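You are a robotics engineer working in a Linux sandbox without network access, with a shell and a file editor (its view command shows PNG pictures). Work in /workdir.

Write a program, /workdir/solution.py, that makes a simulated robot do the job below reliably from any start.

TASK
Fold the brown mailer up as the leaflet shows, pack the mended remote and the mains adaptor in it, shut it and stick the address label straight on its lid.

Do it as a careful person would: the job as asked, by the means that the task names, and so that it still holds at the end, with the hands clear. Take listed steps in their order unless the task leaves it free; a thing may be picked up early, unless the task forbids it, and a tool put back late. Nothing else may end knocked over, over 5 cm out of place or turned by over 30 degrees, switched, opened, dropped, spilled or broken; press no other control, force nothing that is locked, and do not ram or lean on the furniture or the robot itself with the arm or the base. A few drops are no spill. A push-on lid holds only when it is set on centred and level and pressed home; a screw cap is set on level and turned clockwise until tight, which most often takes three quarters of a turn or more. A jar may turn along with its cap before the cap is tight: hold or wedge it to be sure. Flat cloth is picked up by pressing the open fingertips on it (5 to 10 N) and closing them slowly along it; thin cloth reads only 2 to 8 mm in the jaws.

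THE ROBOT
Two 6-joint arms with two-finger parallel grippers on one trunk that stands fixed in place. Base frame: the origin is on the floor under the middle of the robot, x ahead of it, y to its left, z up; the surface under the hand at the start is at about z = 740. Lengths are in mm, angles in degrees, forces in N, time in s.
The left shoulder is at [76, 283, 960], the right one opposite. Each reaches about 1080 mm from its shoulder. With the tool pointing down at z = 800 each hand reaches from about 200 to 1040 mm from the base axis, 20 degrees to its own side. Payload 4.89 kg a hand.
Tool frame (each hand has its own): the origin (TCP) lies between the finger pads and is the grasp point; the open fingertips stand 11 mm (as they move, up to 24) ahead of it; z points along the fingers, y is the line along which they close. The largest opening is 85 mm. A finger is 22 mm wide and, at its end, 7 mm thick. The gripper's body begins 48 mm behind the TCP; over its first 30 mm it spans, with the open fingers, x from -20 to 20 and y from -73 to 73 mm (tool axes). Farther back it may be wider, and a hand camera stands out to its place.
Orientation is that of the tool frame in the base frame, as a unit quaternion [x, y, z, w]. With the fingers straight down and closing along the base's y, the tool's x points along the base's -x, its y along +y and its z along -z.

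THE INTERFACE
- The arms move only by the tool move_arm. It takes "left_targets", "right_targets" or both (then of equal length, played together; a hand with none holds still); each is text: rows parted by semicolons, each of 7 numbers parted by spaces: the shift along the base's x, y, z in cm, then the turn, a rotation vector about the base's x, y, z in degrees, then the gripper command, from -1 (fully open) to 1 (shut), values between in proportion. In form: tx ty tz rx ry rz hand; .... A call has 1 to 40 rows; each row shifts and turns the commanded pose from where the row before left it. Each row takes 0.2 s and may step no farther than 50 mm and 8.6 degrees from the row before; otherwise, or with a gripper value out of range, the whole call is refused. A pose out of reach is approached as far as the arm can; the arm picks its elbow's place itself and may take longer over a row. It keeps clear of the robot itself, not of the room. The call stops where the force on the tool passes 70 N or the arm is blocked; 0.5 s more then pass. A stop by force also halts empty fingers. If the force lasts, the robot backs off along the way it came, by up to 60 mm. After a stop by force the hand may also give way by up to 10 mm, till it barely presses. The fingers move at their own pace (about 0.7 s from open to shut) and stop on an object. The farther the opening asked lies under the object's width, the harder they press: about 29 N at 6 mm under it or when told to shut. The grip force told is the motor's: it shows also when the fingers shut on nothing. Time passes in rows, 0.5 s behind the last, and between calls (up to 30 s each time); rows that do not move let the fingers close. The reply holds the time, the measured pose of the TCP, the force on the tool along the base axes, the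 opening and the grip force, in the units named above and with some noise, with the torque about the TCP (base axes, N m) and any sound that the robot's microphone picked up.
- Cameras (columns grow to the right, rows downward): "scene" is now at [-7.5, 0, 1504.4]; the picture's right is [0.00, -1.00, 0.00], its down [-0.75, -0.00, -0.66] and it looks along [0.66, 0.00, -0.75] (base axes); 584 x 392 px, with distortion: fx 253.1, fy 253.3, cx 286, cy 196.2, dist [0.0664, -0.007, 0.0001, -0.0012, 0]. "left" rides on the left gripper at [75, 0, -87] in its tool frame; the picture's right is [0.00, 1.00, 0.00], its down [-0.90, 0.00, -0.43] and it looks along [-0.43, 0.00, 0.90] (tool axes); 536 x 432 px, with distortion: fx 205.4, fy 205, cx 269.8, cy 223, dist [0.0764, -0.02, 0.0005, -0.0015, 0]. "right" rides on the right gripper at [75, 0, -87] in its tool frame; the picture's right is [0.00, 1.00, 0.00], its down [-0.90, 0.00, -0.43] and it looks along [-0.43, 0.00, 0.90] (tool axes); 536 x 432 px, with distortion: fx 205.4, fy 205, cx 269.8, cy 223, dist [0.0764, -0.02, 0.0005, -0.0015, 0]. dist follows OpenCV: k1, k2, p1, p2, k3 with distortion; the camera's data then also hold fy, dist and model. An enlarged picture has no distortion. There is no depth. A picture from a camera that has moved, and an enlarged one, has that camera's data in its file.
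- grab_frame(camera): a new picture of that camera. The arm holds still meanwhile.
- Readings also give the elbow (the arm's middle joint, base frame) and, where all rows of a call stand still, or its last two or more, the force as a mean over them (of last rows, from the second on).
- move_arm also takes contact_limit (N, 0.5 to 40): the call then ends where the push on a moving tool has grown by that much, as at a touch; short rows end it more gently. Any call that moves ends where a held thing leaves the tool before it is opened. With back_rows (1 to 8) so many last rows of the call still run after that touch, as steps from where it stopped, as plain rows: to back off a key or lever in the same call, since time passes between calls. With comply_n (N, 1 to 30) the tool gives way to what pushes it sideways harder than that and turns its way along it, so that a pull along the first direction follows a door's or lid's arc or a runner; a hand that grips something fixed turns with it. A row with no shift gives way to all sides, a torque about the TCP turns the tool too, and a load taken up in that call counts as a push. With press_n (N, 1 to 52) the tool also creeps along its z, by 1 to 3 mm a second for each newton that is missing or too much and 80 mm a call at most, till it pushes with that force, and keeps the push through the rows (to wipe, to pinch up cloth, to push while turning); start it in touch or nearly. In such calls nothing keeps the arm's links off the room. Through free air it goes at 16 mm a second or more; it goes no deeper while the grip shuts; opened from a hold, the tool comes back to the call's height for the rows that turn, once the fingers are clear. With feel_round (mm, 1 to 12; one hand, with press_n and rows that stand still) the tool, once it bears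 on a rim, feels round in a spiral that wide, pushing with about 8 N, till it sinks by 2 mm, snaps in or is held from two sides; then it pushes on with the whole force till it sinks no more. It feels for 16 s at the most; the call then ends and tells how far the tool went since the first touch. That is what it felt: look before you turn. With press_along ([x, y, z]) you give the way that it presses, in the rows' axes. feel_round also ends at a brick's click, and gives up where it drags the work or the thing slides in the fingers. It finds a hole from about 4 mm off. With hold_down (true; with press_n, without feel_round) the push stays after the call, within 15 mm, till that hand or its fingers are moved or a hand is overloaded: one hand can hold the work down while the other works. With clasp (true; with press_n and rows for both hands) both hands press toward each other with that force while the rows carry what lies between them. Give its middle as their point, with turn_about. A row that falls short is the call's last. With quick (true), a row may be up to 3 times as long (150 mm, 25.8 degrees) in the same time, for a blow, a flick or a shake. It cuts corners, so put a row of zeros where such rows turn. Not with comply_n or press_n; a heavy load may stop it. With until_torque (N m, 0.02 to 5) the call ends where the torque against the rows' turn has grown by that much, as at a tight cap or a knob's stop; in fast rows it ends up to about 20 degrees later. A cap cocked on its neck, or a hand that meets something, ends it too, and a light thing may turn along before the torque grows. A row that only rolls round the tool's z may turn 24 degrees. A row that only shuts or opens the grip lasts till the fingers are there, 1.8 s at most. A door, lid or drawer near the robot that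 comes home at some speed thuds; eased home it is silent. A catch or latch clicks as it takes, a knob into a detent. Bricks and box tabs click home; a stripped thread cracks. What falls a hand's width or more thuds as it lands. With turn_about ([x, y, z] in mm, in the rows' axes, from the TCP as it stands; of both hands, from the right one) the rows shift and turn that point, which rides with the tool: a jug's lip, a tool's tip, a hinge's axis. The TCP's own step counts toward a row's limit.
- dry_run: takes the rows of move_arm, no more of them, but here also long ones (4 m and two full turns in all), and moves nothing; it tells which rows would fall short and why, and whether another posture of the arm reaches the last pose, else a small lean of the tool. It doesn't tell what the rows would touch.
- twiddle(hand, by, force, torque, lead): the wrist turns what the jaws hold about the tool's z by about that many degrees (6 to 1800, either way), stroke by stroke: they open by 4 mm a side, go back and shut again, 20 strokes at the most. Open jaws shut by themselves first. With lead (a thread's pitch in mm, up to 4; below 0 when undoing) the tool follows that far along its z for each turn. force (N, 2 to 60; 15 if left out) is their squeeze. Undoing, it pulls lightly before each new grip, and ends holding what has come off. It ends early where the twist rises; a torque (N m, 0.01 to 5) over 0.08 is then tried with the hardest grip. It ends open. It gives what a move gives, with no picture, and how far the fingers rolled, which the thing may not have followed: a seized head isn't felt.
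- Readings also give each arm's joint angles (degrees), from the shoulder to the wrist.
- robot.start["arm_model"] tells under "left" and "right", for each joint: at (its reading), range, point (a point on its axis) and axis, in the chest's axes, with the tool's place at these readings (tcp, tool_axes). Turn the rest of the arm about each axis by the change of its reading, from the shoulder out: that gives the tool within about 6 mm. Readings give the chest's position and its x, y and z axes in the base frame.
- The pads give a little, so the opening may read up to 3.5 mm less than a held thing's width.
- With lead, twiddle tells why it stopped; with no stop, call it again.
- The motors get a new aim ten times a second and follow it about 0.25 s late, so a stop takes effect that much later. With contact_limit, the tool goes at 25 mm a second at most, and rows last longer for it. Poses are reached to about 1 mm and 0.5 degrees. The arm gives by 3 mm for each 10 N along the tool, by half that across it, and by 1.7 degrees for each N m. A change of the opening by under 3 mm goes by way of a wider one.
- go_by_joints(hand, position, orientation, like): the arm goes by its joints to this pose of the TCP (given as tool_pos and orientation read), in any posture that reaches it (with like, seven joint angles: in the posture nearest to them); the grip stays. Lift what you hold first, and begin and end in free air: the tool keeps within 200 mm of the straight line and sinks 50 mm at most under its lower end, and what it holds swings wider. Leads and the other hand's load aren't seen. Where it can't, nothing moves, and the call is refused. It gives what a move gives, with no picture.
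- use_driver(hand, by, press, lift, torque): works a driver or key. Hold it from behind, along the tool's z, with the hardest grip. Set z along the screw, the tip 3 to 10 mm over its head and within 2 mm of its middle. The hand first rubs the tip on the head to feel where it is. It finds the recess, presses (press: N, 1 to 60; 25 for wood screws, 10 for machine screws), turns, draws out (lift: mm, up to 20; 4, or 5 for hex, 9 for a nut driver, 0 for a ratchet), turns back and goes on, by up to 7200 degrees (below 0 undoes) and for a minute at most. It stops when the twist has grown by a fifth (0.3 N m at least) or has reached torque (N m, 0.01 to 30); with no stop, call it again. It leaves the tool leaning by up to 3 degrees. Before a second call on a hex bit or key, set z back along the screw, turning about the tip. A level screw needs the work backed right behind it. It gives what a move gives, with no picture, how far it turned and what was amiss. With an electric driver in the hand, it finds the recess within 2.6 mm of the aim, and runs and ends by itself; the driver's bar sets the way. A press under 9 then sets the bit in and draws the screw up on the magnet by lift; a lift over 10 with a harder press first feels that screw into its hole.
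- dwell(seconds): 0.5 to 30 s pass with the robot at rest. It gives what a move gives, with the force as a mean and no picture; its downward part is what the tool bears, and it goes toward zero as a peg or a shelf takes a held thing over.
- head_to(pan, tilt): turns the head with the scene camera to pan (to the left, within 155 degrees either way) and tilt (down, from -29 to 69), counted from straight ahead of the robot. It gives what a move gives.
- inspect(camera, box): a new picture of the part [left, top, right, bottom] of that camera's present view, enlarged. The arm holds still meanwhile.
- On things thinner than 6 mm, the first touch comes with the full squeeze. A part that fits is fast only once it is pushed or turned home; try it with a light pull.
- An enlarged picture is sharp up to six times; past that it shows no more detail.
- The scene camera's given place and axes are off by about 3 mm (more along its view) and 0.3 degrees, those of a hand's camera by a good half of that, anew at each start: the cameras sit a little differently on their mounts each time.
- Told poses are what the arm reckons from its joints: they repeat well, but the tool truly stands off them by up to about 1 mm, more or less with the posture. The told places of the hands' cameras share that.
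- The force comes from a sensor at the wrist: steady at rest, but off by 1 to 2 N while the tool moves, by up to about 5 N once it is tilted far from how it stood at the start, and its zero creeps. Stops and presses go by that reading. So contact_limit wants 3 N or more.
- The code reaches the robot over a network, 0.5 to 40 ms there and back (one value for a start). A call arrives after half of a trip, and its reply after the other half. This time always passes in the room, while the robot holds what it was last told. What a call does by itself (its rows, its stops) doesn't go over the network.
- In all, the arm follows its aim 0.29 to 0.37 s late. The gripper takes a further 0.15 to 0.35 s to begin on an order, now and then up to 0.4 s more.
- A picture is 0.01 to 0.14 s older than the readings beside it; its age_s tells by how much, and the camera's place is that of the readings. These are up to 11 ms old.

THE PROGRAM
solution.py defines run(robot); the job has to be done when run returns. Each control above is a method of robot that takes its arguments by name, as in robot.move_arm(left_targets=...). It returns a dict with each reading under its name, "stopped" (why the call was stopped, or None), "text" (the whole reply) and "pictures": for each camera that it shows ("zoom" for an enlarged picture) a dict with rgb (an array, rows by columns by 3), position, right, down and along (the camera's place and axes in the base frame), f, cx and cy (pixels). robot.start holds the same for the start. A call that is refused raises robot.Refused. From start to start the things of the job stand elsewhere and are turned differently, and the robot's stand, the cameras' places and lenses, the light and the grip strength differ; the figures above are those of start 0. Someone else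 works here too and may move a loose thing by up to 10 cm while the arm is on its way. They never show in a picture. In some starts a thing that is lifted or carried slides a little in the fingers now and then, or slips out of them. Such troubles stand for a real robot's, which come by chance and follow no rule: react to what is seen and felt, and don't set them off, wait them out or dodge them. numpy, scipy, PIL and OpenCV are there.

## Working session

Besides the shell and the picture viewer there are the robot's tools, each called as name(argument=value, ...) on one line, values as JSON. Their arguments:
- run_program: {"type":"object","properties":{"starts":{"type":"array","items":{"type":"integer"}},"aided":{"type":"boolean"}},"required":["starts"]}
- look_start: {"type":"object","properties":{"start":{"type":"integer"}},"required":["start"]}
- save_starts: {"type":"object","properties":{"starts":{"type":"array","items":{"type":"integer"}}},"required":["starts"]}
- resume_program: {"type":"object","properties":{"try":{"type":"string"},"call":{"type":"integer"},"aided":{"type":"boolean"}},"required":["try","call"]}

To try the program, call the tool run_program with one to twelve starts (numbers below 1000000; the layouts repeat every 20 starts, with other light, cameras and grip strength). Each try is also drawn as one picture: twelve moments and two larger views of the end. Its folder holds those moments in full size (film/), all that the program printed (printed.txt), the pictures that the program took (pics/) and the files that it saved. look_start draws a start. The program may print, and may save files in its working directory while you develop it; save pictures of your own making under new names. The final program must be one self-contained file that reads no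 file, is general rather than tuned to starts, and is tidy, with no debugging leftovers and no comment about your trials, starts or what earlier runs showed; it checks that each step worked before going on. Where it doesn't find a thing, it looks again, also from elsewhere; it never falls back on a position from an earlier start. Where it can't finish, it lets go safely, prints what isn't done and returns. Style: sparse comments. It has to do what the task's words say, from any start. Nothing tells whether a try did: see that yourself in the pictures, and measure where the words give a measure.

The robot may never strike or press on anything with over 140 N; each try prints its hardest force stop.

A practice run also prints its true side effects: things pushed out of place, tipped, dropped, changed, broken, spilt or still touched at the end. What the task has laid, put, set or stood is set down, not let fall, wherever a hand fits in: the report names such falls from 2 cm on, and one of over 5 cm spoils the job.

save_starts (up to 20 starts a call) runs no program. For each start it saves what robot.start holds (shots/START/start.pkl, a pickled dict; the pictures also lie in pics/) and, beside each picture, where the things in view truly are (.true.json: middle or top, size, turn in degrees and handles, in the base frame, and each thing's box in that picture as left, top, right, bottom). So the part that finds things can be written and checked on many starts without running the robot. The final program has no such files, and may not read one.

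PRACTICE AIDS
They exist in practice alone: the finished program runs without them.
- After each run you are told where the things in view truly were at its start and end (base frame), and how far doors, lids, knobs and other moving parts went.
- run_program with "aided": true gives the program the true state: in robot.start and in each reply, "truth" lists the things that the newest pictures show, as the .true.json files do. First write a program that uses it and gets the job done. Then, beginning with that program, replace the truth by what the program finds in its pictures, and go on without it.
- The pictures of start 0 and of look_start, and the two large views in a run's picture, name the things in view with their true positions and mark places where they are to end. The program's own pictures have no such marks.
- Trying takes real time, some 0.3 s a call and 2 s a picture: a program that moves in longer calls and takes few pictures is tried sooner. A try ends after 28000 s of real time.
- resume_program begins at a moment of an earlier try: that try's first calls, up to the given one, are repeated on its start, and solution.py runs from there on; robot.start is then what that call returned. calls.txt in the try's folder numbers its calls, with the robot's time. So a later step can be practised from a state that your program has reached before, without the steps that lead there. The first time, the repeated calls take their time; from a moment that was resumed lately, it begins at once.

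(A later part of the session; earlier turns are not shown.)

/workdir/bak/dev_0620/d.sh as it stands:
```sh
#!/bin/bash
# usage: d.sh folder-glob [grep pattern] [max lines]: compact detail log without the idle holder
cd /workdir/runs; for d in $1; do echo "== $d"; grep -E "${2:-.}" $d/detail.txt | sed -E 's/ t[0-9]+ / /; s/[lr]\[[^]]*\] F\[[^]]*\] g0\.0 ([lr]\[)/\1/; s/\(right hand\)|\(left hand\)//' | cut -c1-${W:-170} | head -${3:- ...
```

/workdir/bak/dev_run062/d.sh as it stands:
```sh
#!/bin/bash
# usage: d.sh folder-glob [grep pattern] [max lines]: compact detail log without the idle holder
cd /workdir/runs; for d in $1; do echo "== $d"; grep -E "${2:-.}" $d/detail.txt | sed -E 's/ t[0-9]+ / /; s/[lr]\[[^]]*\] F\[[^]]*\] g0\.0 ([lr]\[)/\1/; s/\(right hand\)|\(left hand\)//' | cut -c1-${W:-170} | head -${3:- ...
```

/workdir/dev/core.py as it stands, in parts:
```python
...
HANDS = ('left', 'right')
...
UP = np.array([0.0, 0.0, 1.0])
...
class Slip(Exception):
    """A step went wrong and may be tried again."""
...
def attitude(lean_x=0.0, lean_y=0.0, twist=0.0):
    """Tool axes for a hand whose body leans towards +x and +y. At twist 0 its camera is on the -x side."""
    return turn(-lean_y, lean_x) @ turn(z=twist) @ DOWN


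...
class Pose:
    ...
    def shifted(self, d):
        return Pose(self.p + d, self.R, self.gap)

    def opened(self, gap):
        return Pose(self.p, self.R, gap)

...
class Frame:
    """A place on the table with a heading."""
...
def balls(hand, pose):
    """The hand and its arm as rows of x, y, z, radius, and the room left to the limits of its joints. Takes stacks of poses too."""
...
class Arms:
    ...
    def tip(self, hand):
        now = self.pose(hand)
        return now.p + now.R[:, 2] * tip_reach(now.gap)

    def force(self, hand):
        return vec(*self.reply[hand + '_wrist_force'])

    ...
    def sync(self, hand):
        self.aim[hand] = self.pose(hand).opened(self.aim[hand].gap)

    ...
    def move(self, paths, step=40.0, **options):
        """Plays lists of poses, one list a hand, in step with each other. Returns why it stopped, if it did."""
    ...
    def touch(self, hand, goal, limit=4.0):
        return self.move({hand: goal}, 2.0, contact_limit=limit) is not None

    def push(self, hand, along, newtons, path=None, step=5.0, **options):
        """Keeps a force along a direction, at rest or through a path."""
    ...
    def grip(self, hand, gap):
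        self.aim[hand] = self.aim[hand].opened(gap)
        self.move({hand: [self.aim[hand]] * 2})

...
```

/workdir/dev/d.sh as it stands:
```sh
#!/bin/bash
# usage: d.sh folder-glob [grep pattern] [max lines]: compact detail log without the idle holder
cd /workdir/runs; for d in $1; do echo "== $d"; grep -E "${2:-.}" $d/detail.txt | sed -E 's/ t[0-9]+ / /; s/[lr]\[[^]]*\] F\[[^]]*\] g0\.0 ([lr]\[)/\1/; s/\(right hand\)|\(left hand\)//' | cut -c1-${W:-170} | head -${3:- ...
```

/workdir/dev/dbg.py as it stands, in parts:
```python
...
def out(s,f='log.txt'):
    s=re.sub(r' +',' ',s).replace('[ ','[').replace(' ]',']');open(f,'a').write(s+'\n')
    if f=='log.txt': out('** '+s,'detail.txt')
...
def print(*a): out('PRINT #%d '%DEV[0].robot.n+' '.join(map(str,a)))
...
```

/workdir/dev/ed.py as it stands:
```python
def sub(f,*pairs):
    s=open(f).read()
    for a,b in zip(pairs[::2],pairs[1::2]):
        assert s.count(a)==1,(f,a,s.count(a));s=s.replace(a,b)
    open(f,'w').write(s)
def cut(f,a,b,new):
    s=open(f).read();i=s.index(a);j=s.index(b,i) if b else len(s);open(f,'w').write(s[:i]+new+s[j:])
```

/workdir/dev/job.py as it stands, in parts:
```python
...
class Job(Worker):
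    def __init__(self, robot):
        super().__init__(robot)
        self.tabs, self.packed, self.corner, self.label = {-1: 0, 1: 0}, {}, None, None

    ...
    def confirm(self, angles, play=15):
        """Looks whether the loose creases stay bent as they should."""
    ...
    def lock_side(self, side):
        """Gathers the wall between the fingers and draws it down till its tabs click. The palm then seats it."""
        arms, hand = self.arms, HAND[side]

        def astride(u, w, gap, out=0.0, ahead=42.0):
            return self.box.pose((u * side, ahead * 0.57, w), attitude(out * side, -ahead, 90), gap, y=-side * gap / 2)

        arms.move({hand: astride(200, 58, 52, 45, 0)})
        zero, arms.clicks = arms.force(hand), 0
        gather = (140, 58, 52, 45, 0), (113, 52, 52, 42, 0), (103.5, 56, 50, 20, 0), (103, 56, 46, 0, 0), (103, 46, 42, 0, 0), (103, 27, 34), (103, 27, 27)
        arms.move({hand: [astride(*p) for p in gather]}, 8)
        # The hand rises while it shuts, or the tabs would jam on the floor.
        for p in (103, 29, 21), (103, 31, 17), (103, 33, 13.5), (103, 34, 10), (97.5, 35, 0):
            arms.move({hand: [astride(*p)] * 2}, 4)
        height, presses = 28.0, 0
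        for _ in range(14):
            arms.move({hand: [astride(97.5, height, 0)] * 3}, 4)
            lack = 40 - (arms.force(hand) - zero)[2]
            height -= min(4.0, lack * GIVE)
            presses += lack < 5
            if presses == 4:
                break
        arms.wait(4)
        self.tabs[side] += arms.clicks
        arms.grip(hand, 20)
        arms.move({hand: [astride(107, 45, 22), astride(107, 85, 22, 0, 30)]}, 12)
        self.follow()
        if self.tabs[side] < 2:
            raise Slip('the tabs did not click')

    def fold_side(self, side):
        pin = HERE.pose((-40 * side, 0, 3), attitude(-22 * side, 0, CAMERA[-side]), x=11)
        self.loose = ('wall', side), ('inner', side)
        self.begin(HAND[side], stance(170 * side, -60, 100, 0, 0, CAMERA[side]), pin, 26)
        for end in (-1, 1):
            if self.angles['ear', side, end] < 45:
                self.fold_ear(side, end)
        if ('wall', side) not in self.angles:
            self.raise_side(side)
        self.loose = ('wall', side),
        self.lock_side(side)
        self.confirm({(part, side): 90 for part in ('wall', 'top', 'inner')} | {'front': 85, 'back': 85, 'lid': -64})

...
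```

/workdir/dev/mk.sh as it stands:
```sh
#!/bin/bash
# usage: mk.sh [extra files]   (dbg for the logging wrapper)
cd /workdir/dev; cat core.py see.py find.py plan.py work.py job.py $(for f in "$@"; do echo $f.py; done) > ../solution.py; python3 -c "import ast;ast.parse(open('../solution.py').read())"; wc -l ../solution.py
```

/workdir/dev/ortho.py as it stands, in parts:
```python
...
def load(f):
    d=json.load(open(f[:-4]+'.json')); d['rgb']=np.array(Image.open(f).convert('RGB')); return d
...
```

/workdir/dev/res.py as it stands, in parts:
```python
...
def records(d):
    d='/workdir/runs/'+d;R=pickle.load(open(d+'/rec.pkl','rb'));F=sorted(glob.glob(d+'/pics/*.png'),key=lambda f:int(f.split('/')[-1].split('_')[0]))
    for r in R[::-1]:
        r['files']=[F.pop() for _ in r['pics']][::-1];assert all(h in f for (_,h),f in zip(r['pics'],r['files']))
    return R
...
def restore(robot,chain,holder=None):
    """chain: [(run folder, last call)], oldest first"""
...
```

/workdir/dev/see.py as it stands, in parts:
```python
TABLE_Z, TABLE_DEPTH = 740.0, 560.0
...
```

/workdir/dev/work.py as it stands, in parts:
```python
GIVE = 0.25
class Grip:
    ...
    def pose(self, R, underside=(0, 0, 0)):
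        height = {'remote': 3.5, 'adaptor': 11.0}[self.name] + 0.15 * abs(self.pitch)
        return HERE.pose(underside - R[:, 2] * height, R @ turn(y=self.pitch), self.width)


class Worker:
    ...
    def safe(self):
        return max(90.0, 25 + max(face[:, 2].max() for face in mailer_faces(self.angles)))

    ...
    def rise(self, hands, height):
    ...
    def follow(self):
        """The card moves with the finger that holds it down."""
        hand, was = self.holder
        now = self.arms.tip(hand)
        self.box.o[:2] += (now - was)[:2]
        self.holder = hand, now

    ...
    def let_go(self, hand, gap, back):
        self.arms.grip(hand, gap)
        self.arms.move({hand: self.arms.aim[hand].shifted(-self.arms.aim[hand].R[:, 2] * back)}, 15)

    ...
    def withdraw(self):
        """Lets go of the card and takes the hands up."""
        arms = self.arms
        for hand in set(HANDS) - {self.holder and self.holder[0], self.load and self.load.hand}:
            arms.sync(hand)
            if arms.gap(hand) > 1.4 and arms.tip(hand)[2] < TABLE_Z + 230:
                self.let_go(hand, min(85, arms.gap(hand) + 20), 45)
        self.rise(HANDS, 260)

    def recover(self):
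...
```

```bash
cd /workdir/runs; grep -E '^#(37[6-9]|38[0-4]) ' 062_start16/detail.txt | cut -c1-260; echo; grep -E '^#(39[5-9]|40[0-2]) ' 062_start4/detail.txt | cut -c1-260; echo; grep -E '^#(39[4-9]|40[0-2]) ' 062_start5/detail.txt | cut -c1-260; grep -n -E '^ *38[01]\b' 062_start16/calls.txt | cut -c1-600; ls 062_start16
```

```text
#376 t807 fold_side/raise_side l[-72. 0.1 76.] F[1 -1 6] g0.0 r[32.9 0.2 7.] F[4 -1 25] g0.0 box[1.8 0.5]+0.1 LWt=50 LbE=89 LiW=40 LoW=89 
#377 t810 fold_side/raise_side l[-215. -0.4 86.4] F[0 0 -1] g0.0 r[33. 0.2 7.] F[4 -1 26] g0.0 box[1.8 0.5]+0.1 LWt=22 LiW=18 LoW=44 
#378 t813 fold_side/lock_side l[-181.2 -0.8 76.1] F[1 1 -1] g51.9 r[31.8 0.2 7.] F[4 -1 26] g0.0 box[0.8 0.4]+0.1 LbE=88 
#379 t820 fold_side/lock_side l[-90.2 22.7 27.2] F[1 -2 3] g26.4 r[31.8 0.3 7.] F[3 -1 25] g0.0 box[0.8 0.4]+0.1 LWt=93 LbE=90 LfE=90 LiW=68 LoW=90 
#380 t822 fold_side/lock_side l[-92.5 22.8 28.2] F[5 -1 1] g21.5 r[31.6 0.2 7.] F[3 -1 26] g0.0 box[0.8 0.4]+0.1 LWt=86 LiW=80 
#381 t823 fold_side/lock_side l[-94. 23.2 29.8] F[-1 -2 3] g16.8 r[32.2 0.6 7.6] F[1 -1 1] g0.0 box[0.8 0.4]+0.1 LWt=75 LiW=96 STOP row 2 (right hand): the force on the tool passed its limit 
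#382 t824 withdraw/let_go/grip l[-92.7 22.4 30.5] F[0 -1 1] g37.1 r[31.5 0.9 7.4] F[2 0 3] g0.0 box[4.6 -0.6]+0.1 LWt=69 LiW=109 
#383 t826 recover/withdraw/let_go l[-93.6 -8.2 63.6] F[0 -1 1] g37.1 r[31.4 0.7 7.4] F[2 0 3] g0.0 box[4.6 -0.6]+0.1 
#384 t827 withdraw/rise/let_up r[31.2 0.3 28.4] F[1 -1 0] g0.0 box[4.6 -0.6]+0.1 

#395 t784 fold_side/raise_side l[-216. -0.2 85.5] F[0 -1 0] g0.0 r[33. -1. 6.5] F[4 0 25] g0.0 box[1.6 -0.9]+0.1 LWt=21 LiW=18 LoW=45 
#396 t788 fold_side/lock_side l[-182.6 -0.5 75.6] F[0 -1 0] g52.0 r[31.9 -1.2 6.5] F[4 0 25] g0.0 box[0.5 -1.1]+0.1 
#397 t795 fold_side/lock_side l[-89.7 22.3 29.7] F[2 1 8] g27.6 r[31.8 -1.2 6.5] F[3 0 25] g0.0 box[0.5 -1.1]+0.1 LWt=93 LiW=66 LoW=89 
#398 t797 fold_side/lock_side l[-91.8 22.3 29.1] F[8 -1 2] g22.3 r[31.7 -1.2 6.5] F[3 0 25] g0.0 box[0.5 -1.1]+0.1 LWt=90 LiW=74 
#399 t798 fold_side/lock_side l[-93.9 22.6 30.3] F[0 0 1] g19.6 r[31.5 -1.2 6.8] F[2 0 4] g0.0 box[-0.6 -0.2]+0.1 LWt=82 LiW=85 STOP row 2 (right hand): the force on the tool passed its limit 
#400 t799 withdraw/let_go/grip l[-92.8 21.2 30.7] F[2 0 0] g40.0 r[31.4 -1.2 6.9] F[1 0 4] g0.0 box[-0.6 -0.2]+0.1 LiW=72 
#401 t800 recover/withdraw/let_go l[-93.4 -8.6 63.9] F[2 0 -1] g40.0 r[31.1 -1.2 6.9] F[0 0 3] g0.0 box[-4.4 -4.3]+2.1 LWt=65 LiW=54 LoW=84 
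#402 t802 withdraw/rise/let_up r[31.2 -0.5 28.6] F[0 1 -1] g0.0 box[-3.4 -4.3]+2.1 

#394 t789 fold_side/raise_side l[-215.2 -0.1 86.6] F[1 0 2] g0.0 r[32.7 -1. 6.1] F[4 -3 26] g0.0 box[2.4 -1.9]-0.7 LWt=24 LfE=88 LiW=14 LoW=45 
#395 t792 fold_side/lock_side l[-181.1 0. 76.9] F[1 -2 4] g52.0 r[31.3 -1.2 6.1] F[4 -3 26] g0.0 box[1.1 -2.1]-0.7 
#396 t800 fold_side/lock_side l[-88.7 22.5 29.4] F[-1 0 11] g27.2 r[31.2 -1. 6.1] F[4 -2 25] g0.0 box[0.4 -0.9]-0.7 LWt=92 LfE=90 LiW=67 LoW=90 
#397 t801 fold_side/lock_side l[-92.1 23. 28.9] F[0 1 3] g23.2 r[31.2 -1. 6.1] F[4 -1 25] g0.0 box[0.4 -0.9]-0.7 LWt=79 LiW=85 
#398 t803 fold_side/lock_side l[-93.9 22.9 31.3] F[1 1 3] g18.4 r[31.2 -1. 6.1] F[4 -2 25] g0.0 box[0.4 -0.9]-0.7 LWt=72 LiW=98 STOP row 2 (left hand): the held thing left the tool; the comman 
#399 t805 fold_side/lock_side l[-94.8 23.9 31.8] F[1 0 2] g17.2 r[31.1 -1. 6.1] F[4 -2 25] g0.0 box[0.4 -0.9]-0.7 LWt=75 
#400 t806 fold_side/lock_side l[-95.2 23.6 32.4] F[4 1 2] g14.4 r[31. -1.1 6.1] F[3 -2 25] g0.0 box[0.4 -0.9]-0.7 LWt=73 LiW=100 
#401 t808 fold_side/lock_side l[-97.7 24.4 35.] F[2 0 2] g10.8 r[31.2 -1.1 6.2] F[2 -2 25] g0.0 box[0.1 -1.9]-0.7 LWt=69 LiW=109 STOP row 2 (left hand): the held thing left the tool; the comman 
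#402 t809 fold_side/lock_side l[-98. 24.6 35.] F[3 1 3] g10.8 r[31.1 -1.1 6.1] F[3 -2 25] g0.0 box[0.1 -1.9]-0.7 
380:380 821.9 s move_arm
381:381 822.9 s move_arm
calls.txt
detail.txt
film
film.png
log.txt
pics
printed.txt
rec.pkl
solution.py
```

```bash
cd /workdir/runs; grep -E '^#(29[6-9]|30[0-9]|31[0-4]) ' 062_start13/detail.txt | cut -c1-240; grep -E 'STOP' 062_start13/log.txt 062_start4/log.txt 062_start16/log.txt | cut -c1-250
```

```text
#296 t572 raise_front/hold/bear r[37.7 19.7 6.2] F[0 3 34] g0.0 box[-1.5 0.3]+0.2 
#297 t574 raise_front/hold/push r[37.7 19.6 6.1] F[0 3 38] g0.0 box[-1.5 0.3]+0.2 
#298 t575 raise_front/fix r[37.5 19.6 6.1] F[0 3 38] g0.0 box[-1.7 0.3]+0.2 
#300 t580 raise_front/lift_edge/settle l[25.6 -144.5 8.9] F[0 0 0] g0.0 r[37.6 19.7 6.1] F[0 2 37] g0.0 box[-1.6 0.6]+0.1 
#301 t580 raise_front/lift_edge/settle l[26.4 -142.9 9.] F[0 0 0] g0.0 r[37.6 19.7 6.1] F[0 2 37] g0.0 box[-1.6 0.6]+0.1 
#302 t582 raise_front/lift_edge/touch l[26.5 -143.4 2.1] F[1 0 0] g0.0 r[37.6 19.7 6.1] F[0 2 38] g0.0 box[-1.6 0.6]+0.1 STOP row 6 (left hand): the force on the tool changed by as much 
#303 t583 raise_front/lift_edge l[25.7 -141.3 2.6] F[0 0 0] g0.0 r[37.6 19.7 6.1] F[-1 2 38] g0.0 box[-1.6 0.6]+0.1 
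#304 t585 raise_front/lift_edge l[25.8 -134.1 2.1] F[0 -4 3] g0.0 r[37.6 19.7 6.1] F[0 2 38] g0.0 box[-1.6 0.6]+0.1 
#305 t586 raise_front/lift_edge l[25.7 -134.1 2.2] F[-2 -14 5] g0.0 r[37.6 19.7 6.2] F[0 3 37] g0.0 box[-1.6 0.6]+0.1 
#306 t589 raise_front/lift_edge l[25.8 -120.9 42.6] F[-1 -10 3] g0.0 r[37.7 18.5 6.1] F[-1 3 38] g0.0 box[-1.5 -0.7]+0.1 fW=38 
#307 t591 raise_front/lift_edge l[26.1 -140.8 6.8] F[1 0 0] g0.0 r[37.7 18.5 6.1] F[-1 2 38] g0.0 box[-1.5 -0.7]+0.1 fW=14 
#308 t593 raise_front/fold_over l[-35.1 -138.6 8.1] F[1 0 1] g0.0 r[37.7 18.4 6.1] F[-1 2 38] g0.0 box[-1.6 -0.8]+0.1 
#309 t598 raise_front/fold_over l[-35. -26.2 35.8] F[1 -1 4] g0.0 r[38.8 18.5 6.7] F[0 -4 5] g0.0 box[-1.6 2.4]-0.9 LfE=-12 RfE=-12 bW=82 fW=140 STOP row 20 (right hand): the force on the tool passed its limit 
#310 t599 withdraw/rise/let_up r[38. 19.1 27.8] F[-1 -1 0] g0.0 box[-1.6 2.4]-0.9 LfE=-7 RfE=-7 fW=139 
#311 t601 recover/withdraw/rise l[-34.7 -27.3 259.] F[1 0 0] g0.0 r[38.2 19. 259.6] F[0 -2 0] g0.0 box[-0.7 38.4]-5.9 LfE=-0 RbE=-31 RfE=-0 bW=80 fW=76 
#312 t604 overview/overview/travel l[-124.6 2.3 300.1] F[0 0 0] g0.0 r[123.5 77.5 300.3] F[-1 -1 0] g0.0 box[-0.7 38.4]-5.9 LbE=-31 
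#313 t606 recover/overview/overview box[-0.7 38.4]-5.9 
062_start13/log.txt: !STOP #309 raise_front/fold_over stopped in row 20 (right hand): the force on the tool passed its limit at 70 N (the readings are from after th
062_start4/log.txt: !STOP #399 fold_side/lock_side stopped in row 2 (right hand): the force on the tool passed its limit at 70 N (the readings are from after the
062_start16/log.txt: !STOP #381 fold_side/lock_side stopped in row 2 (right hand): the force on the tool passed its limit at 70 N (the readings are from after the
```

```bash
cd /workdir/dev; cat plan.py; cat > t17.py <<'E'
from off import *
for d,c,poses in (('062_start16',381,None),('062_start4',399,None),('062_start5',399,None),('062_start13',309,1)):
    r=[r for r in records(d) if r['pics'][-1][0]<=c][-1];b=Frame(*r['box'])
    R=Pose(*r['tools']['right'])
    L=b.pose((-103,24,31),attitude(0,-42,90),17,y=8.5) if not poses else b.pose((-35,-26,36),attitude(-20,-12,90))
    A,ra=balls('left',L);B,rb=balls('right',R)
    D=np.linalg.norm(A[:,None,:3]-B[None,:,:3],axis=-1)-A[:,None,3]-B[None,:,3]
    print(d,r['box'],'spacing',D.min(),np.unravel_index(D.argmin(),D.shape),ra,rb,'lowest',(A[:,2]-A[:,3])[4:].min()-740)
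E
python3 t17.py; cat ../runs/062_start16/printed.txt | head -20
```

```text
ITEMS = {'remote': (42, 152, 16), 'adaptor': (43, 83, 23)}
LABEL, FEEDER = rectangle(92, 92, 75.2), (120, 118, 75, 36.7)
LID_TOP = 66.5
CAMERA = {-1: 0.0, 0: 90.0, 1: 180.0}


def stance(u, v, w, lean_u, lean_v, twist, gap=0.0):
    return HERE.pose((u, v, w), attitude(lean_u, lean_v, twist), gap)


def hull(points):
    corners = cv2.convexHull(np.vstack(points)[:, :2].astype(np.float32))[:, 0]
    return np.column_stack([corners, np.zeros(len(corners))])


class Stage:
    """A part of the job: the creases that it leaves bent, where it needs table under it, and the hands' outermost poses."""

    def __init__(self, name, angles, spots, pins, works, sides=(1,)):
        self.name, self.angles = name, angles
        self.spots = vec(*[(u * s, v, 0) for u, v in spots for s in sides], *rectangle(230, 160))
        flip = lambda s, u, v, w, lean_u, lean_v, twist, gap=0: stance(u * s, v, w, lean_u * s, lean_v, 90 + (twist - 90) * s, gap)
        self.pairs = [{HAND[-s]: flip(s, *pin), HAND[s]: flip(s, *work)} for s in sides for pin in pins for work in works]


def side_stage(s):
    works = [(142, -62, 35, 0, -5, -8, 55), (142, 62, 35, 0, 5, 188, 55), (58, -40, 35, 0, -5, 150), (58, 40, 35, 0, 5, 30),
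             (254, 0, 0, -2, 0, 180), (195, 0, 52, 20, 0, 180), (218, 0, 40, 45, 0, 90, 52), (110, 24, 27, 0, -42, 90, 17),
             (110, 24, 20, -16, -42, 90, 17)]
    angles = {('ear', s, -1): 88, ('ear', s, 1): 88, ('wall', s): 90, ('top', s): 90, ('inner', s): 90}
    return Stage(HAND[s] + ' side', angles, [(258, 0)], [(-30, 0, 7, -22, 0, 0)], works, (s,))


STAGES = [Stage('wings', {('wing', -1): 92, ('wing', 1): 92}, [(168, 192)], [(-15, 192, 7, -20, 0, 0)],
                [(164, 192, 0, -2, 0, 180), (150, 192, 0, 8, 0, 180)], (-1, 1)),
          Stage('tuck flap', {'flap': 53}, [(0, 319)], [(0, 315, 0, -22, -2, 90)], [(0, 145, 3, 22, 0, 90)]),
          Stage('back wall', {'back': 82, 'lid': -64}, [(0, 240)], [(-25, -15, 7, -15, -25, 90)],
                [(89, 172, 10, 0, 22, 90, 40), (89, 122, 50, 0, -60, 90), (89, 70, 114, 0, -58, 90), (89, 23, 68, 0, -26, 90)]),
          Stage('front wall', {'front': 85}, [(0, -75)], [(22, -143, 0, -15, 2, 90), (-35, -20, 20, -20, -12, 90), (-35, -135, 7, -20, -12, 90)], [(38, 20, 7, 22, 0, 180)]),
          side_stage(1), side_stage(-1),
          Stage('lid', {}, [], [(-107, -10, 67, -20, 0, 0)],
                [(89, 116, 130, 0, 20, 90, 40), (89, 0, 160, 0, -57, 90), (-10, 146, 193, 0, 10, 180, 60), (-10, -20, 110, 0, -15, 180, 60),
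                 (-10, -56, 68, 0, 15, 180, 85), (56, -58, 98, 0, -55, 0), (56, -5, 128, 0, -55, 0)])]


def angles_before(number):
    return {name: angle for stage in STAGES[:number] for name, angle in stage.angles.items()}


def footprint(number, spots=True):
    return hull(mailer_faces(angles_before(number)) + [STAGES[number].spots] * spots)


class Site:
    """The table, what stands on it, and what room that leaves."""

    def __init__(self, table):
        self.table, self.label, self.items = table, None, {}
        self.chart = Chart(table, (-300, -300), (1100, 640), 4.0)
        self.top = (self.chart.u > 4) & (self.chart.v > 4) & (self.chart.v < TABLE_DEPTH - 8)
        self.inside = self.chart.distance(~self.top)
        self.tall = self.clutter = np.full(self.top.shape, 999.0)

    def map(self, views):
        """Charts what is neither wood, card nor a known thing. Large things count as tall."""
        known = [frame.at(face) for name, frame in self.items.items() for face in block(*ITEMS[name])]
        known += [self.label.at(face) for face in block(*FEEDER) + [LABEL]]
        cold = np.zeros(self.top.shape, np.uint8)
        for view in views:
            warmth = view.read(self.chart.points()) @ WARM
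            hidden = self.chart.fill([view.onto(face, TABLE_Z) for face in known], 18)
            cold |= (warmth < np.nanmedian(warmth[self.top]) - 0.25) & ~hidden & (self.inside > 16)
        cold = cv2.morphologyEx(cold, cv2.MORPH_OPEN, np.ones((2, 2)))
        cv2.drawContours(cold, cv2.findContours(cold, cv2.RETR_EXTERNAL, cv2.CHAIN_APPROX_SIMPLE)[0], -1, 1, -1)
        large = cv2.morphologyEx(cold, cv2.MORPH_OPEN, np.ones((21, 21)))
        self.tall = np.minimum(self.chart.distance(np.maximum.accumulate(cold & (self.chart.distance(large) < 25))), 999)
        self.clutter = np.minimum(self.chart.distance(cold), self.tall)

    def to_feeder(self, points):
        if self.label is None:
            return np.full(points.shape[:-1], 999.0)
        return np.linalg.norm(np.maximum(np.abs(self.label.local(points) - (0, 25, 0)) - (60, 71, 76), 0), axis=-1)

    def room(self, hand, pose, feeder=True):
        """The arm's shape, and the least room that it has to its limits, to the robot and to the fixed things."""
        shape, room = balls(hand, pose)
        centres, radius = shape[..., :-6, :3], shape[..., :-6, 3]
        x, y, z = np.moveaxis(centres, -1, 0)
        _, deep, high = np.moveaxis(self.table.local(centres), -1, 0)
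        gaps = [np.hypot(np.maximum(x - 145, 0), np.maximum(z - 910, 0)), np.hypot(x + 20, y) - 80,
                TABLE_DEPTH + np.where(high + radius > 270, -15, 18) - deep, np.where(np.arange(x.shape[-1]) > 5, high, 999),
                np.hypot(self.chart.pick(self.tall, centres), np.maximum(high - 285, 0))] + [self.to_feeder(centres)] * feeder
        return shape, np.minimum(room, (np.min(gaps, 0) - radius).min(-1))

    def room_both(self, poses, lifts=(0,)):
        """The least room with either hand lifted by any of the lifts. That between the hands themselves is left to their poses."""
        lefts, rights = ([self.room(hand, poses[hand].shifted(UP * up)) for up in lifts] for hand in HANDS)
        gaps = [spacing(a[..., i:, :], b[..., j:, :]) - 8 for (a, _), (b, _) in itertools.product(lefts, rights) for i, j in ((15, 0), (0, 15))]
        return np.min(gaps + [room for _, room in lefts + rights], 0)

    def room_flat(self, outline):
        """The room between a flat outline and the fixed things."""
        wall = TABLE_DEPTH + 18 - self.table.local(outline)[..., 1]
        return np.min([wall, self.chart.pick(self.clutter, outline), self.to_feeder(outline)], 0).min(-1)

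    def margins(self, number, places):
        """How well each of the places suits a stage, in mm of room."""
        origins, turns = np.array([place.o for place in places]), np.array([place.R for place in places])
        put = lambda points: origins[:, None] + points @ turns.transpose(0, 2, 1)
        along, deep, _ = np.moveaxis(self.table.local(put(STAGES[number].spots)), -1, 0)
        least = np.minimum(np.min([along, deep, TABLE_DEPTH - deep], 0).min(-1) + 15, self.room_flat(put(beads(footprint(number, False), 20)[0])) - 4)
        for pair in STAGES[number].pairs:
            good = least > -10
            poses = {h: Pose(origins[good] + turns[good] @ p.p, turns[good] @ p.R, p.gap) for h, p in pair.items()}
            least[good] = np.minimum(least[good], self.room_both(poses, (0, 70)))
        return least

    def crowding(self, number, places):
        """For each place, how many of the items lie in the mailer's way."""
        outline = footprint(number)[:, :2].astype(np.float32)
        rims = [frame.at(beads(rectangle(*ITEMS[name][:2]), 30)[0]) for name, frame in self.items.items()]
        return vec(*[sum(any(cv2.pointPolygonTest(outline, p, True) > -6 for p in place.local(points)[:, :2]) for points in rims) for place in places])

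    def way(self, number, start, goal):
        """Places from start to goal, with the shift ahead of the turn or behind it if the fixed things call for that."""
        swing, shares = wrap(goal.yaw - start.yaw), np.linspace(0, 1, 3 + int(start.offset(goal, 300) / 25))
        ways = [[Frame(*start.o + (goal.o - start.o) * min(1, t * max(1, lead)), start.yaw + swing * min(1, t * max(1, 1 / lead))) for t in shares]
                for lead in (1, 2, 0.5, 5, 0.2)]
        outline = beads(footprint(number, False), 20)[0]
        return max(ways, key=lambda places: min(15, *(self.room_flat(place.at(outline)) for place in places[1:])))

    def chain(self, number, start):
        """Places for the stages from this one on, as few as will do: a list of (stages, way there)."""
        places = [self.table.moved(*p) for p in itertools.product(range(140, 480, 20), range(80, 400, 15), range(-60, 61, 10))]
        margins = np.array([self.margins(k, places) for k in range(number, len(STAGES))])
        chain = []
        while len(margins):
            least = np.minimum.accumulate(margins)
            count = max(1, int((least.max(1) >= 13).sum()))
            score = np.minimum(least[count - 1], 35) - 0.03 * vec(*[start.offset(place) for place in places]) + 10 * (least[count - 1] >= 13)
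            best = np.argsort(-score)[:30]
            goal = places[best[np.argmax(score[best] - 4 * self.crowding(number, [places[k] for k in best]))]]
            chain.append((range(number, number + count), self.way(number, start, goal)))
            number, start, margins = number + count, goal, margins[count:]
        return chain

    def swept(self, chain):
        moving = [place.at(footprint(stages[0], False)) for stages, places in chain for place in places]
        return self.chart.fill(moving + [places[-1].at(footprint(number)) for stages, places in chain for number in stages])

    def lies_in(self, name, zone):
        return self.chart.pick(self.chart.distance(zone), self.items[name].at(beads(rectangle(*ITEMS[name][:2]), 10)[0])).min() < 8

    def spots(self, name, zone):
        """Free places for an item and the fingers beside it, the best first."""
        others = self.chart.fill([frame.at(rectangle(*ITEMS[other][:2])) for other, frame in self.items.items() if other != name], 22)
        free = np.min([self.chart.distance(zone | others), self.inside + 8, self.clutter, self.to_feeder(self.chart.points()) - 15], 0)
        outline = np.vstack([beads(rectangle(*ITEMS[name][:2]), 20)[0], rectangle(66, 22)])
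        places = [self.table.moved(*p) for p in itertools.product(range(30, 800, 15), range(30, 530, 15), range(0, 180, 15))]
        room = self.chart.pick(free, np.array([place.at(outline) for place in places])).min(1)
        score = np.minimum(room, 32) - 0.015 * vec(*[self.items[name].offset(place, 40, 180) for place in places])
        return [places[k] for k in np.argsort(-score) if room[k] > 10]
062_start16 (np.float64(543.1807068744575), np.float64(108.72936909670202), np.float64(740.0), np.float64(284.907562924327)) spacing 62.12865321796127 (np.int64(5), np.int64(14)) 179.98804662926983 202.9671744779729 lowest 41.909882513655475
062_start4 (np.float64(572.8931630703493), np.float64(34.60330823764875), np.float64(740.0), np.float64(267.6588716336234)) spacing 61.50588407552287 (np.int64(5), np.int64(14)) 217.87773001852855 205.80392821543498 lowest 41.909882513655475
062_start5 (np.float64(528.5211045557454), np.float64(74.09257746904436), np.float64(740.0), np.float64(284.51039129993785)) spacing 61.000613372918636 (np.int64(5), np.int64(14)) 190.24744091449787 203.3664273882087 lowest 41.909882513655475
062_start13 (np.float64(503.14801062845515), np.float64(-262.5235895020216), np.float64(740.0), np.float64(-108.18889409570966)) spacing 49.450948775223196 (np.int64(5), np.int64(14)) 216.87982579667096 169.75481087296117 lowest 73.86985299287664
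```

```bash
cd /workdir/runs; for s in 0 4 5 8 9 11 13 14 16 17 19; do python3 - $s <<'E'
import re,sys
A={};o=[]
for l in open('062_start%s/detail.txt'%sys.argv[1]):
    for k,v in re.findall(r' (\w+)=(-?\d+)',l): A[k]=int(v)
    if l.startswith('** == lock') or l.startswith('** == press'): o.append('R%d/%d L%d/%d f%d b%d'%tuple(A.get(k,0) for k in('RWt','RiW','LWt','LiW','fW','bW')))
print(sys.argv[1],' | '.join(o))
E
done; grep -h '^grip' 062_start*/detail.txt | sort | uniq -c | sort -rn | head -0; for s in 0 4 5 8 9 10 11 13 14 16 17 19; do echo -n "$s: "; grep '^grip' 062_start$s/detail.txt | head -1; done
```

```text
0 R83/97 L0/0 f85 b84 | R83/97 L84/95 f85 b84 | R83/97 L84/95 f85 b91
4 R80/100 L0/0 f84 b84 | R80/100 L86/93 f84 b84 | R80/100 L86/93 f84 b91
5 R82/98 L0/0 f84 b85 | R82/98 L85/94 f84 b85 | R82/98 L85/94 f86 b91
8 R89/90 L0/0 f84 b84 | R89/90 L80/99 f84 b84 | R89/90 L80/99 f84 b87
9 R93/86 L0/0 f85 b85 | R93/86 L90/90 f85 b85 | R93/86 L90/90 f86 b91
11 R88/91 L0/0 f85 b84 | R88/91 L92/87 f85 b84 | R88/91 L92/87 f85 b91
13 R92/88 L0/0 f85 b85 | R92/88 L80/99 f85 b85 | R92/89 L80/99 f86 b91
14 R81/98 L0/0 f84 b83 | R81/98 L81/98 f84 b83 | R81/98 L81/98 f84 b91
16 R79/100 L0/0 f84 b83 | R79/100 L79/100 f84 b83 | R79/100 L79/100 f86 b91
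17 R84/96 L0/0 f85 b84 | R84/96 L93/86 f85 b85 | R84/96 L93/86 f85 b90
19 R82/97 L0/0 f84 b84 | R82/97 L87/93 f84 b84 | R82/97 L87/93 f84 b88
0: grip 23.4 23.6
4: grip 30.9 26.8
5: grip 30.8 28.4
8: grip 25.0 25.5
9: grip 22.3 22.6
10: grip 29.3 29.1
11: grip 17.2 17.7
13: grip 23.7 24.1
14: grip 27.9 27.1
16: grip 29.0 30.5
17: grip 15.4 16.6
19: grip 19.5 20.2
```

```bash
cd /workdir/dev; cat > e.py <<'E'
from ed import *
cut('job.py','        height, presses = 28.0, 0\n','        self.tabs[side] += arms.clicks','''        height = 28.0
        for gap in (0, 6.5, 0, 6.5):
            height, presses = self.press_down(hand, astride(97.5, 0, 0).opened(gap), height, zero), 0
            if gap and self.tabs[side] + arms.clicks >= 2:
                break
''')
E
cat ed.py
```

```text
def sub(f,*pairs):
    s=open(f).read()
    for a,b in zip(pairs[::2],pairs[1::2]):
        assert s.count(a)==1,(f,a,s.count(a));s=s.replace(a,b)
    open(f,'w').write(s)
def cut(f,a,b,new):
    s=open(f).read();i=s.index(a);j=s.index(b,i) if b else len(s);open(f,'w').write(s[:i]+new+s[j:])
```

```bash
cd /workdir/dev; W=150 ./d.sh 062_start13 '^#(41[0-9]|42[0-4]) .*lock_side' 20;  W=150 ./d.sh 062_start9 '^#(41[0-9]|42[0-4]) .*lock_side' 20
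```

```text
== 062_start13
#410 fold_side/lock_side r[98.1 24.3 32.4] F[5 -3 12] g9.7 box[-0.1 1.]+0.5 
#411 fold_side/lock_side r[98. 24.4 32.3] F[6 -4 20] g9.7 box[-0.1 1.]+0.5 
#412 fold_side/lock_side r[97.9 24.6 31.1] F[6 -4 27] g9.7 box[-0.1 1.]+0.5 RWt=78 RiW=102 
#413 fold_side/lock_side r[97.8 24.6 30.2] F[5 -3 33] g9.7 box[-0.1 1.]+0.5 RWt=80 RiW=100 click, click
#414 fold_side/lock_side r[97.7 24.6 28.6] F[4 -3 33] g9.7 box[-0.1 1.]+0.5 
#415 fold_side/lock_side r[97.9 24.6 26.8] F[4 -3 33] g9.7 box[-0.1 1.]+0.5 
#416 fold_side/lock_side r[97.8 24.9 24.9] F[4 -3 34] g9.7 box[-0.1 1.]+0.5 RWt=82 RiW=98 
#417 fold_side/lock_side r[97.9 24.9 24.1] F[4 -3 36] g9.7 box[-0.1 1.]+0.5 
#418 fold_side/lock_side r[97.9 24.9 23.8] F[4 -3 38] g9.7 box[-0.1 1.]+0.5 RWt=84 RiW=96 
#419 fold_side/lock_side r[98. 24.6 22.1] F[3 1 32] g9.7 box[-0.1 1.]+0.5 RWt=89 RiW=92 
#420 fold_side/lock_side r[97.6 23.5 20.8] F[5 1 44] g9.7 box[-0.1 1.]+0.5 RWt=90 RiW=90 
#421 fold_side/lock_side r[97.6 23.1 19.6] F[5 -16 62] g9.7 box[-0.1 1.]+0.5 
#422 fold_side/lock_side l[-30.2 1.1 7.1] F[-1 -1 28] g0.0 box[-0.1 1.]+0.5 RWt=93 RiW=88 bW=85 
#423 fold_side/lock_side/grip r[98. 21.8 18.7] F[2 0 2] g19.5 box[-0.1 1.]+0.5 
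#424 fold_side/lock_side r[95.3 17.4 85.] F[1 -2 0] g21.6 box[-0.1 1.]+0.5 RWt=92 
== 062_start9
#410 fold_side/lock_side r[97.7 24.3 33.9] F[-1 2 18] g9.7 box[-0.7 0.5]-0.5 RWt=71 
#411 fold_side/lock_side r[97.7 24.3 33.8] F[-1 2 26] g9.7 box[-0.7 0.5]-0.5 RiW=108 
#412 fold_side/lock_side r[97.6 24.1 31.9] F[-2 2 32] g9.7 box[-0.7 0.5]-0.5 RWt=80 RiW=100 click, click
#413 fold_side/lock_side r[97.7 24.3 30.2] F[-2 0 32] g9.7 box[-0.7 0.5]-0.5 
#414 fold_side/lock_side r[97.7 24.2 28.5] F[-2 -1 32] g9.7 box[-0.7 0.5]-0.5 
#415 fold_side/lock_side r[97.8 24.5 25.4] F[-1 2 32] g9.7 box[-0.7 0.5]-0.5 RWt=82 RiW=98 
#416 fold_side/lock_side r[97.7 24.2 22.8] F[-2 5 22] g9.7 box[-0.7 0.5]-0.5 RWt=85 RiW=95 
#417 fold_side/lock_side r[97.8 23. 20.9] F[-4 2 41] g9.7 box[-0.7 0.5]-0.5 RWt=91 RiW=90 
#418 fold_side/lock_side r[97.9 22. 19.6] F[-4 0 47] g9.7 box[-0.7 0.5]-0.5 
#419 fold_side/lock_side r[98.1 21. 19.1] F[-3 3 33] g9.7 box[-0.7 0.5]-0.5 RWt=92 RiW=88 
#420 fold_side/lock_side r[98.2 20.7 19.] F[1 2 44] g9.7 box[-0.5 -0.5]-0.5 
#421 fold_side/lock_side r[98.3 20.3 18.9] F[0 8 22] g9.7 box[-0.5 -0.5]-0.5 
#422 fold_side/lock_side r[98.4 20.4 18.8] F[-7 -2 48] g9.7 box[-0.5 -0.5]-0.5 RWt=94 RiW=86 
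#423 fold_side/lock_side l[-30.7 -0.8 6.6] F[4 0 22] g0.0 box[-0.5 -0.5]-0.5 
#424 fold_side/lock_side/grip r[98.7 20.2 19.9] F[0 2 4] g20.5 box[0.5 -0.3]-0.5 
```

```bash
cd /workdir/dev; cat > e.py <<'E'
from ed import *
cut('job.py','        arms.move({hand: astride(200, 58, 52, 45, 0)})\n','    def fold_side','''        def press(gap, newtons):
            arms.grip(hand, gap)
            for _ in range(9):
                if arms.clicks < 2:
                    lack = newtons - (arms.force(hand) - zero)[2]
                    arms.move({hand: [arms.aim[hand].shifted(-UP * min(5.0, lack * GIVE))] * 3}, 4)

        if self.angles['wall', side] < 75:
            arms.clicks = 0
        arms.move({hand: astride(200, 58, 52, 45, 0)})
        zero = arms.force(hand)
        gather = (140, 58, 52, 45, 0), (113, 52, 52, 42, 0), (103.5, 56, 50, 20, 0), (103, 56, 46, 0, 0), (103, 46, 42, 0, 0), (103, 27, 34), (103, 27, 27)
        arms.move({hand: [astride(*p) for p in gather]}, 8)
        # The hand rises while it shuts, or the tabs would jam on the floor.
        for p in (103, 29, 21), (103, 31, 17), (103, 33, 13.5), (103, 34, 10), (97.5, 35, 0):
            arms.move({hand: [astride(*p)] * 2}, 4)
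        # An eased grip slides down the wall, so that the palm comes to bear on its top.
        for gap, newtons in (0, 38), (6.5, 40), (0, 42), (6.5, 46):
            if arms.clicks < 2:
                press(gap, newtons)
        arms.sync(hand)
        arms.grip(hand, 14)
        arms.touch(hand, astride(97.5, 15, 0).opened(14), 10)
        arms.grip(hand, 20)
        arms.move({hand: [astride(107, 45, 22), astride(107, 85, 22, 0, 30)]}, 12)
        self.follow()
        if arms.clicks < 2:
            raise Slip('the tabs did not click')

''')
sub('job.py','self.tabs, self.packed, self.corner, self.label = {-1: 0, 1: 0}, {}, None, None','self.packed, self.corner, self.label = {}, None, None')
sub('work.py','''        for hand in set(HANDS) - {self.holder and self.holder[0], self.load and self.load.hand}:
            arms.sync(hand)
            if arms.gap(hand) > 1.4 and arms.tip(hand)[2] < TABLE_Z + 230:
                self.let_go(hand, min(85, arms.gap(hand) + 20), 45)
        self.rise(HANDS, 260)
''','''        free = set(HANDS) - {self.holder and self.holder[0], self.load and self.load.hand}
        for hand in free:
            arms.sync(hand)
            if arms.gap(hand) > 1.4 and arms.tip(hand)[2] < TABLE_Z + self.safe():
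                self.let_go(hand, min(85, arms.gap(hand) + 20), 45)
        self.rise(free, 90)
        self.rise(HANDS, 260)
''')
E
python3 e.py; cat see.py find.py | sed -n 1,400p | grep -n "def \|^class" | head -60; cat > x.py <<'E'

def test(robot):
    job=restore(robot,[('062_start10',287)],'left');arms=job.arms
    job.angles.update({('ear',1,-1):88,('ear',1,1):88,('wall',1):40,('top',1):12,('inner',1):30})
    arms.push('left',-UP,26,[arms.aim['left']]*3,hold_down=True)
    job.loose=('wall',1),
    job.lock_side(1)
    job.confirm({(part, 1): 90 for part in ('wall', 'top', 'inner')} | {'front': 85, 'back': 85, 'lid': -64})
    out(str(ANG))
E
./mk.sh dbg res x
```

```text
8:class View:
11:    def __init__(self, picture, arms, camera='scene', mount=np.zeros(6)):
29:    def remount(self, mount):
34:    def pixels(self, points):
44:    def sample(self, pixels):
47:    def read(self, points):
51:    def onto(self, points, z):
57:class Chart:
60:    def __init__(self, frame, low, high, cell):
64:    def points(self, height=0.0):
67:    def cells(self, points):
70:    def fill(self, polygons, grow=0.0):
76:    def distance(self, mask):
79:    def pick(self, grid, points):
84:def find_table(views):
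90:    def best(yaw):
107:def rectangle(width, length, height=0.0, v=0.0):
111:def block(width, length, height, v=0.0):
116:def beads(polygon, step):
125:def search(views, chart, feature, points, normals, groups, yaws):
148:def rim(view, frame, faces, chosen):
169:def edges(view, points, normals, feature, reach):
186:class Fit:
190:    def __init__(self, views, frame, faces, chosen, feature, reaches=(12, 7, 4, 3), learn=False):
209:    def measure(self, view, faces, chosen, feature, reach, learn):
219:    def share(self, faces=None, least=12):
240:def mailer_faces(angles):
254:def find_blank(views, table):
265:class Silhouette:
268:    def __init__(self, views, table):
273:    def score(self, frame, faces):
276:    def place(self, frame, angles):
286:    def bends(self, frame, angles, loose):
288:        def merit(read):
298:def find_block(views, table, size, feature, period=180):
305:def is_sure(name, angles):
317:def fit_item(views, guess, name):
321:def find_label(views, table):
326:    def warmth(place):
1704 ../solution.py
```

resume_program(try="062_start10", call=287, aided=true)

```text
start 10: the program ran to its end; ended at 648 s after 33 calls; force stops 0; side effects: none; picture: runs/063_start10/film.png
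truly, at the start (base frame, mm): brown mailer middle [554.0, 16.0, 741.0], turned -70.0 degrees; mended remote middle [372.0, 117.0, 748.0], turned 158.0 degrees; brown mailer inside top [558.0, 18.0, 743.0], turned -70.0 degrees; mains adaptor middle [628.0, 246.0, 751.0], turned 155.0 degrees; address label middle [910.0, -223.0, 815.0], turned -34.0 degrees; brown mailer right front ear middle [512.0, -131.0, 741.0], turned to -0.0 degrees (shut 90.0, open 0.0); brown mailer right wall top middle [612.0, -143.0, 741.0], turned to 0.0 degrees (shut 90.0, open 0.0); brown mailer right inner wall middle [624.0, -176.0, 741.0], turned to 0.0 degrees (shut 90.0, open 0.0); brown mailer right outer wall middle [600.0, -109.0, 741.0], turned to -0.0 degrees (shut 90.0, open 0.0); brown mailer front wall middle [468.0, -15.0, 741.0], turned to 0.0 degrees (shut 90.0, open 0.0); brown mailer right back ear middle [681.0, -69.0, 741.0], turned to 0.0 degrees (shut 90.0, open 0.0); brown mailer left inner wall middle [483.0, 208.0, 741.0], turned to 0.0 degrees (shut 90.0, open 0.0); brown mailer left wall top middle [495.0, 175.0, 741.0], turned to 0.0 degrees (shut 90.0, open 0.0); brown mailer left outer wall middle [508.0, 142.0, 741.0], turned to -0.0 degrees (shut 90.0, open 0.0); brown mailer left back ear middle [596.0, 164.0, 741.0], turned to 0.0 degrees (shut 90.0, open 0.0); brown mailer back wall middle [640.0, 48.0, 741.0], turned to -0.0 degrees (shut 90.0, open 0.0)
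truly, at the end (base frame, mm): brown mailer middle [507.0, 20.0, 741.0], turned -57.0 degrees; mended remote middle [731.0, -241.0, 748.0], turned 149.0 degrees; brown mailer inside top [511.0, 23.0, 743.0], turned -57.0 degrees; mains adaptor middle [651.0, 334.0, 751.0], turned 149.0 degrees; address label middle [910.0, -223.0, 815.0], turned -34.0 degrees; brown mailer right lid wing middle [649.0, 6.0, 850.0], turned to 90.4 degrees (shut 90.0, open 0.0); brown mailer left lid wing middle [553.0, 155.0, 849.0], turned to 94.1 degrees (shut 90.0, open 0.0); brown mailer tuck flap middle [659.0, 119.0, 875.0], turned to 52.1 degrees (shut 90.0, open 0.0); brown mailer right wall top middle [560.0, -62.0, 807.0], turned to 85.7 degrees (shut 90.0, open 0.0); brown mailer lid middle [608.0, 85.0, 827.0], turned to -62.8 degrees (shut 90.0, open 0.0); brown mailer right back ear middle [591.0, -42.0, 775.0], turned to 89.5 degrees (shut 90.0, open 0.0); brown mailer left back ear middle [501.0, 162.0, 771.0], turned to -21.8 degrees (shut 90.0, open 0.0); brown mailer right inner wall middle [558.0, -58.0, 775.0], turned to 93.7 degrees (shut 90.0, open 0.0); brown mailer right outer wall middle [562.0, -64.0, 774.0], turned to 89.5 degrees (shut 90.0, open 0.0); brown mailer left front ear middle [385.0, 88.0, 772.0], turned to -8.1 degrees (shut 90.0, open 0.0); brown mailer right front ear middle [530.0, -81.0, 775.0], turned to 89.5 degrees (shut 90.0, open 0.0)
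truly, parts that move: brown mailer right front ear turns from 90 (shut) to 0 (open) degrees: -0 at the start, -20.9 to 150.3 on the way, 89.5 at the end; brown mailer right wall top turns from 90 (shut) to 0 (open) degrees: 0 at the start, 0 to 85.7 on the way, 85.7 at the end; brown mailer right inner wall turns from 90 (shut) to 0 (open) degrees: 0 at the start, 0 to 119.9 on the way, 93.7 at the end; brown mailer right outer wall turns from 90 (shut) to 0 (open) degrees: -0 at the start, -0 to 90.4 on the way, 89.5 at the end; brown mailer front wall turns from 90 (shut) to 0 (open) degrees: 0 at the start, 0 to 144 on the way, 83.9 at the end; brown mailer right back ear turns from 90 (shut) to 0 (open) degrees: 0 at the start, -43.9 to 149.9 on the way, 89.5 at the end; brown mailer left inner wall turns from 90 (shut) to 0 (open) degrees: 0 at the start, 0 to 0 on the way, -0 at the end; brown mailer left wall top turns from 90 (shut) to 0 (open) degrees: 0 at the start, 0 to 0.7 on the way, 0.4 at the end
```

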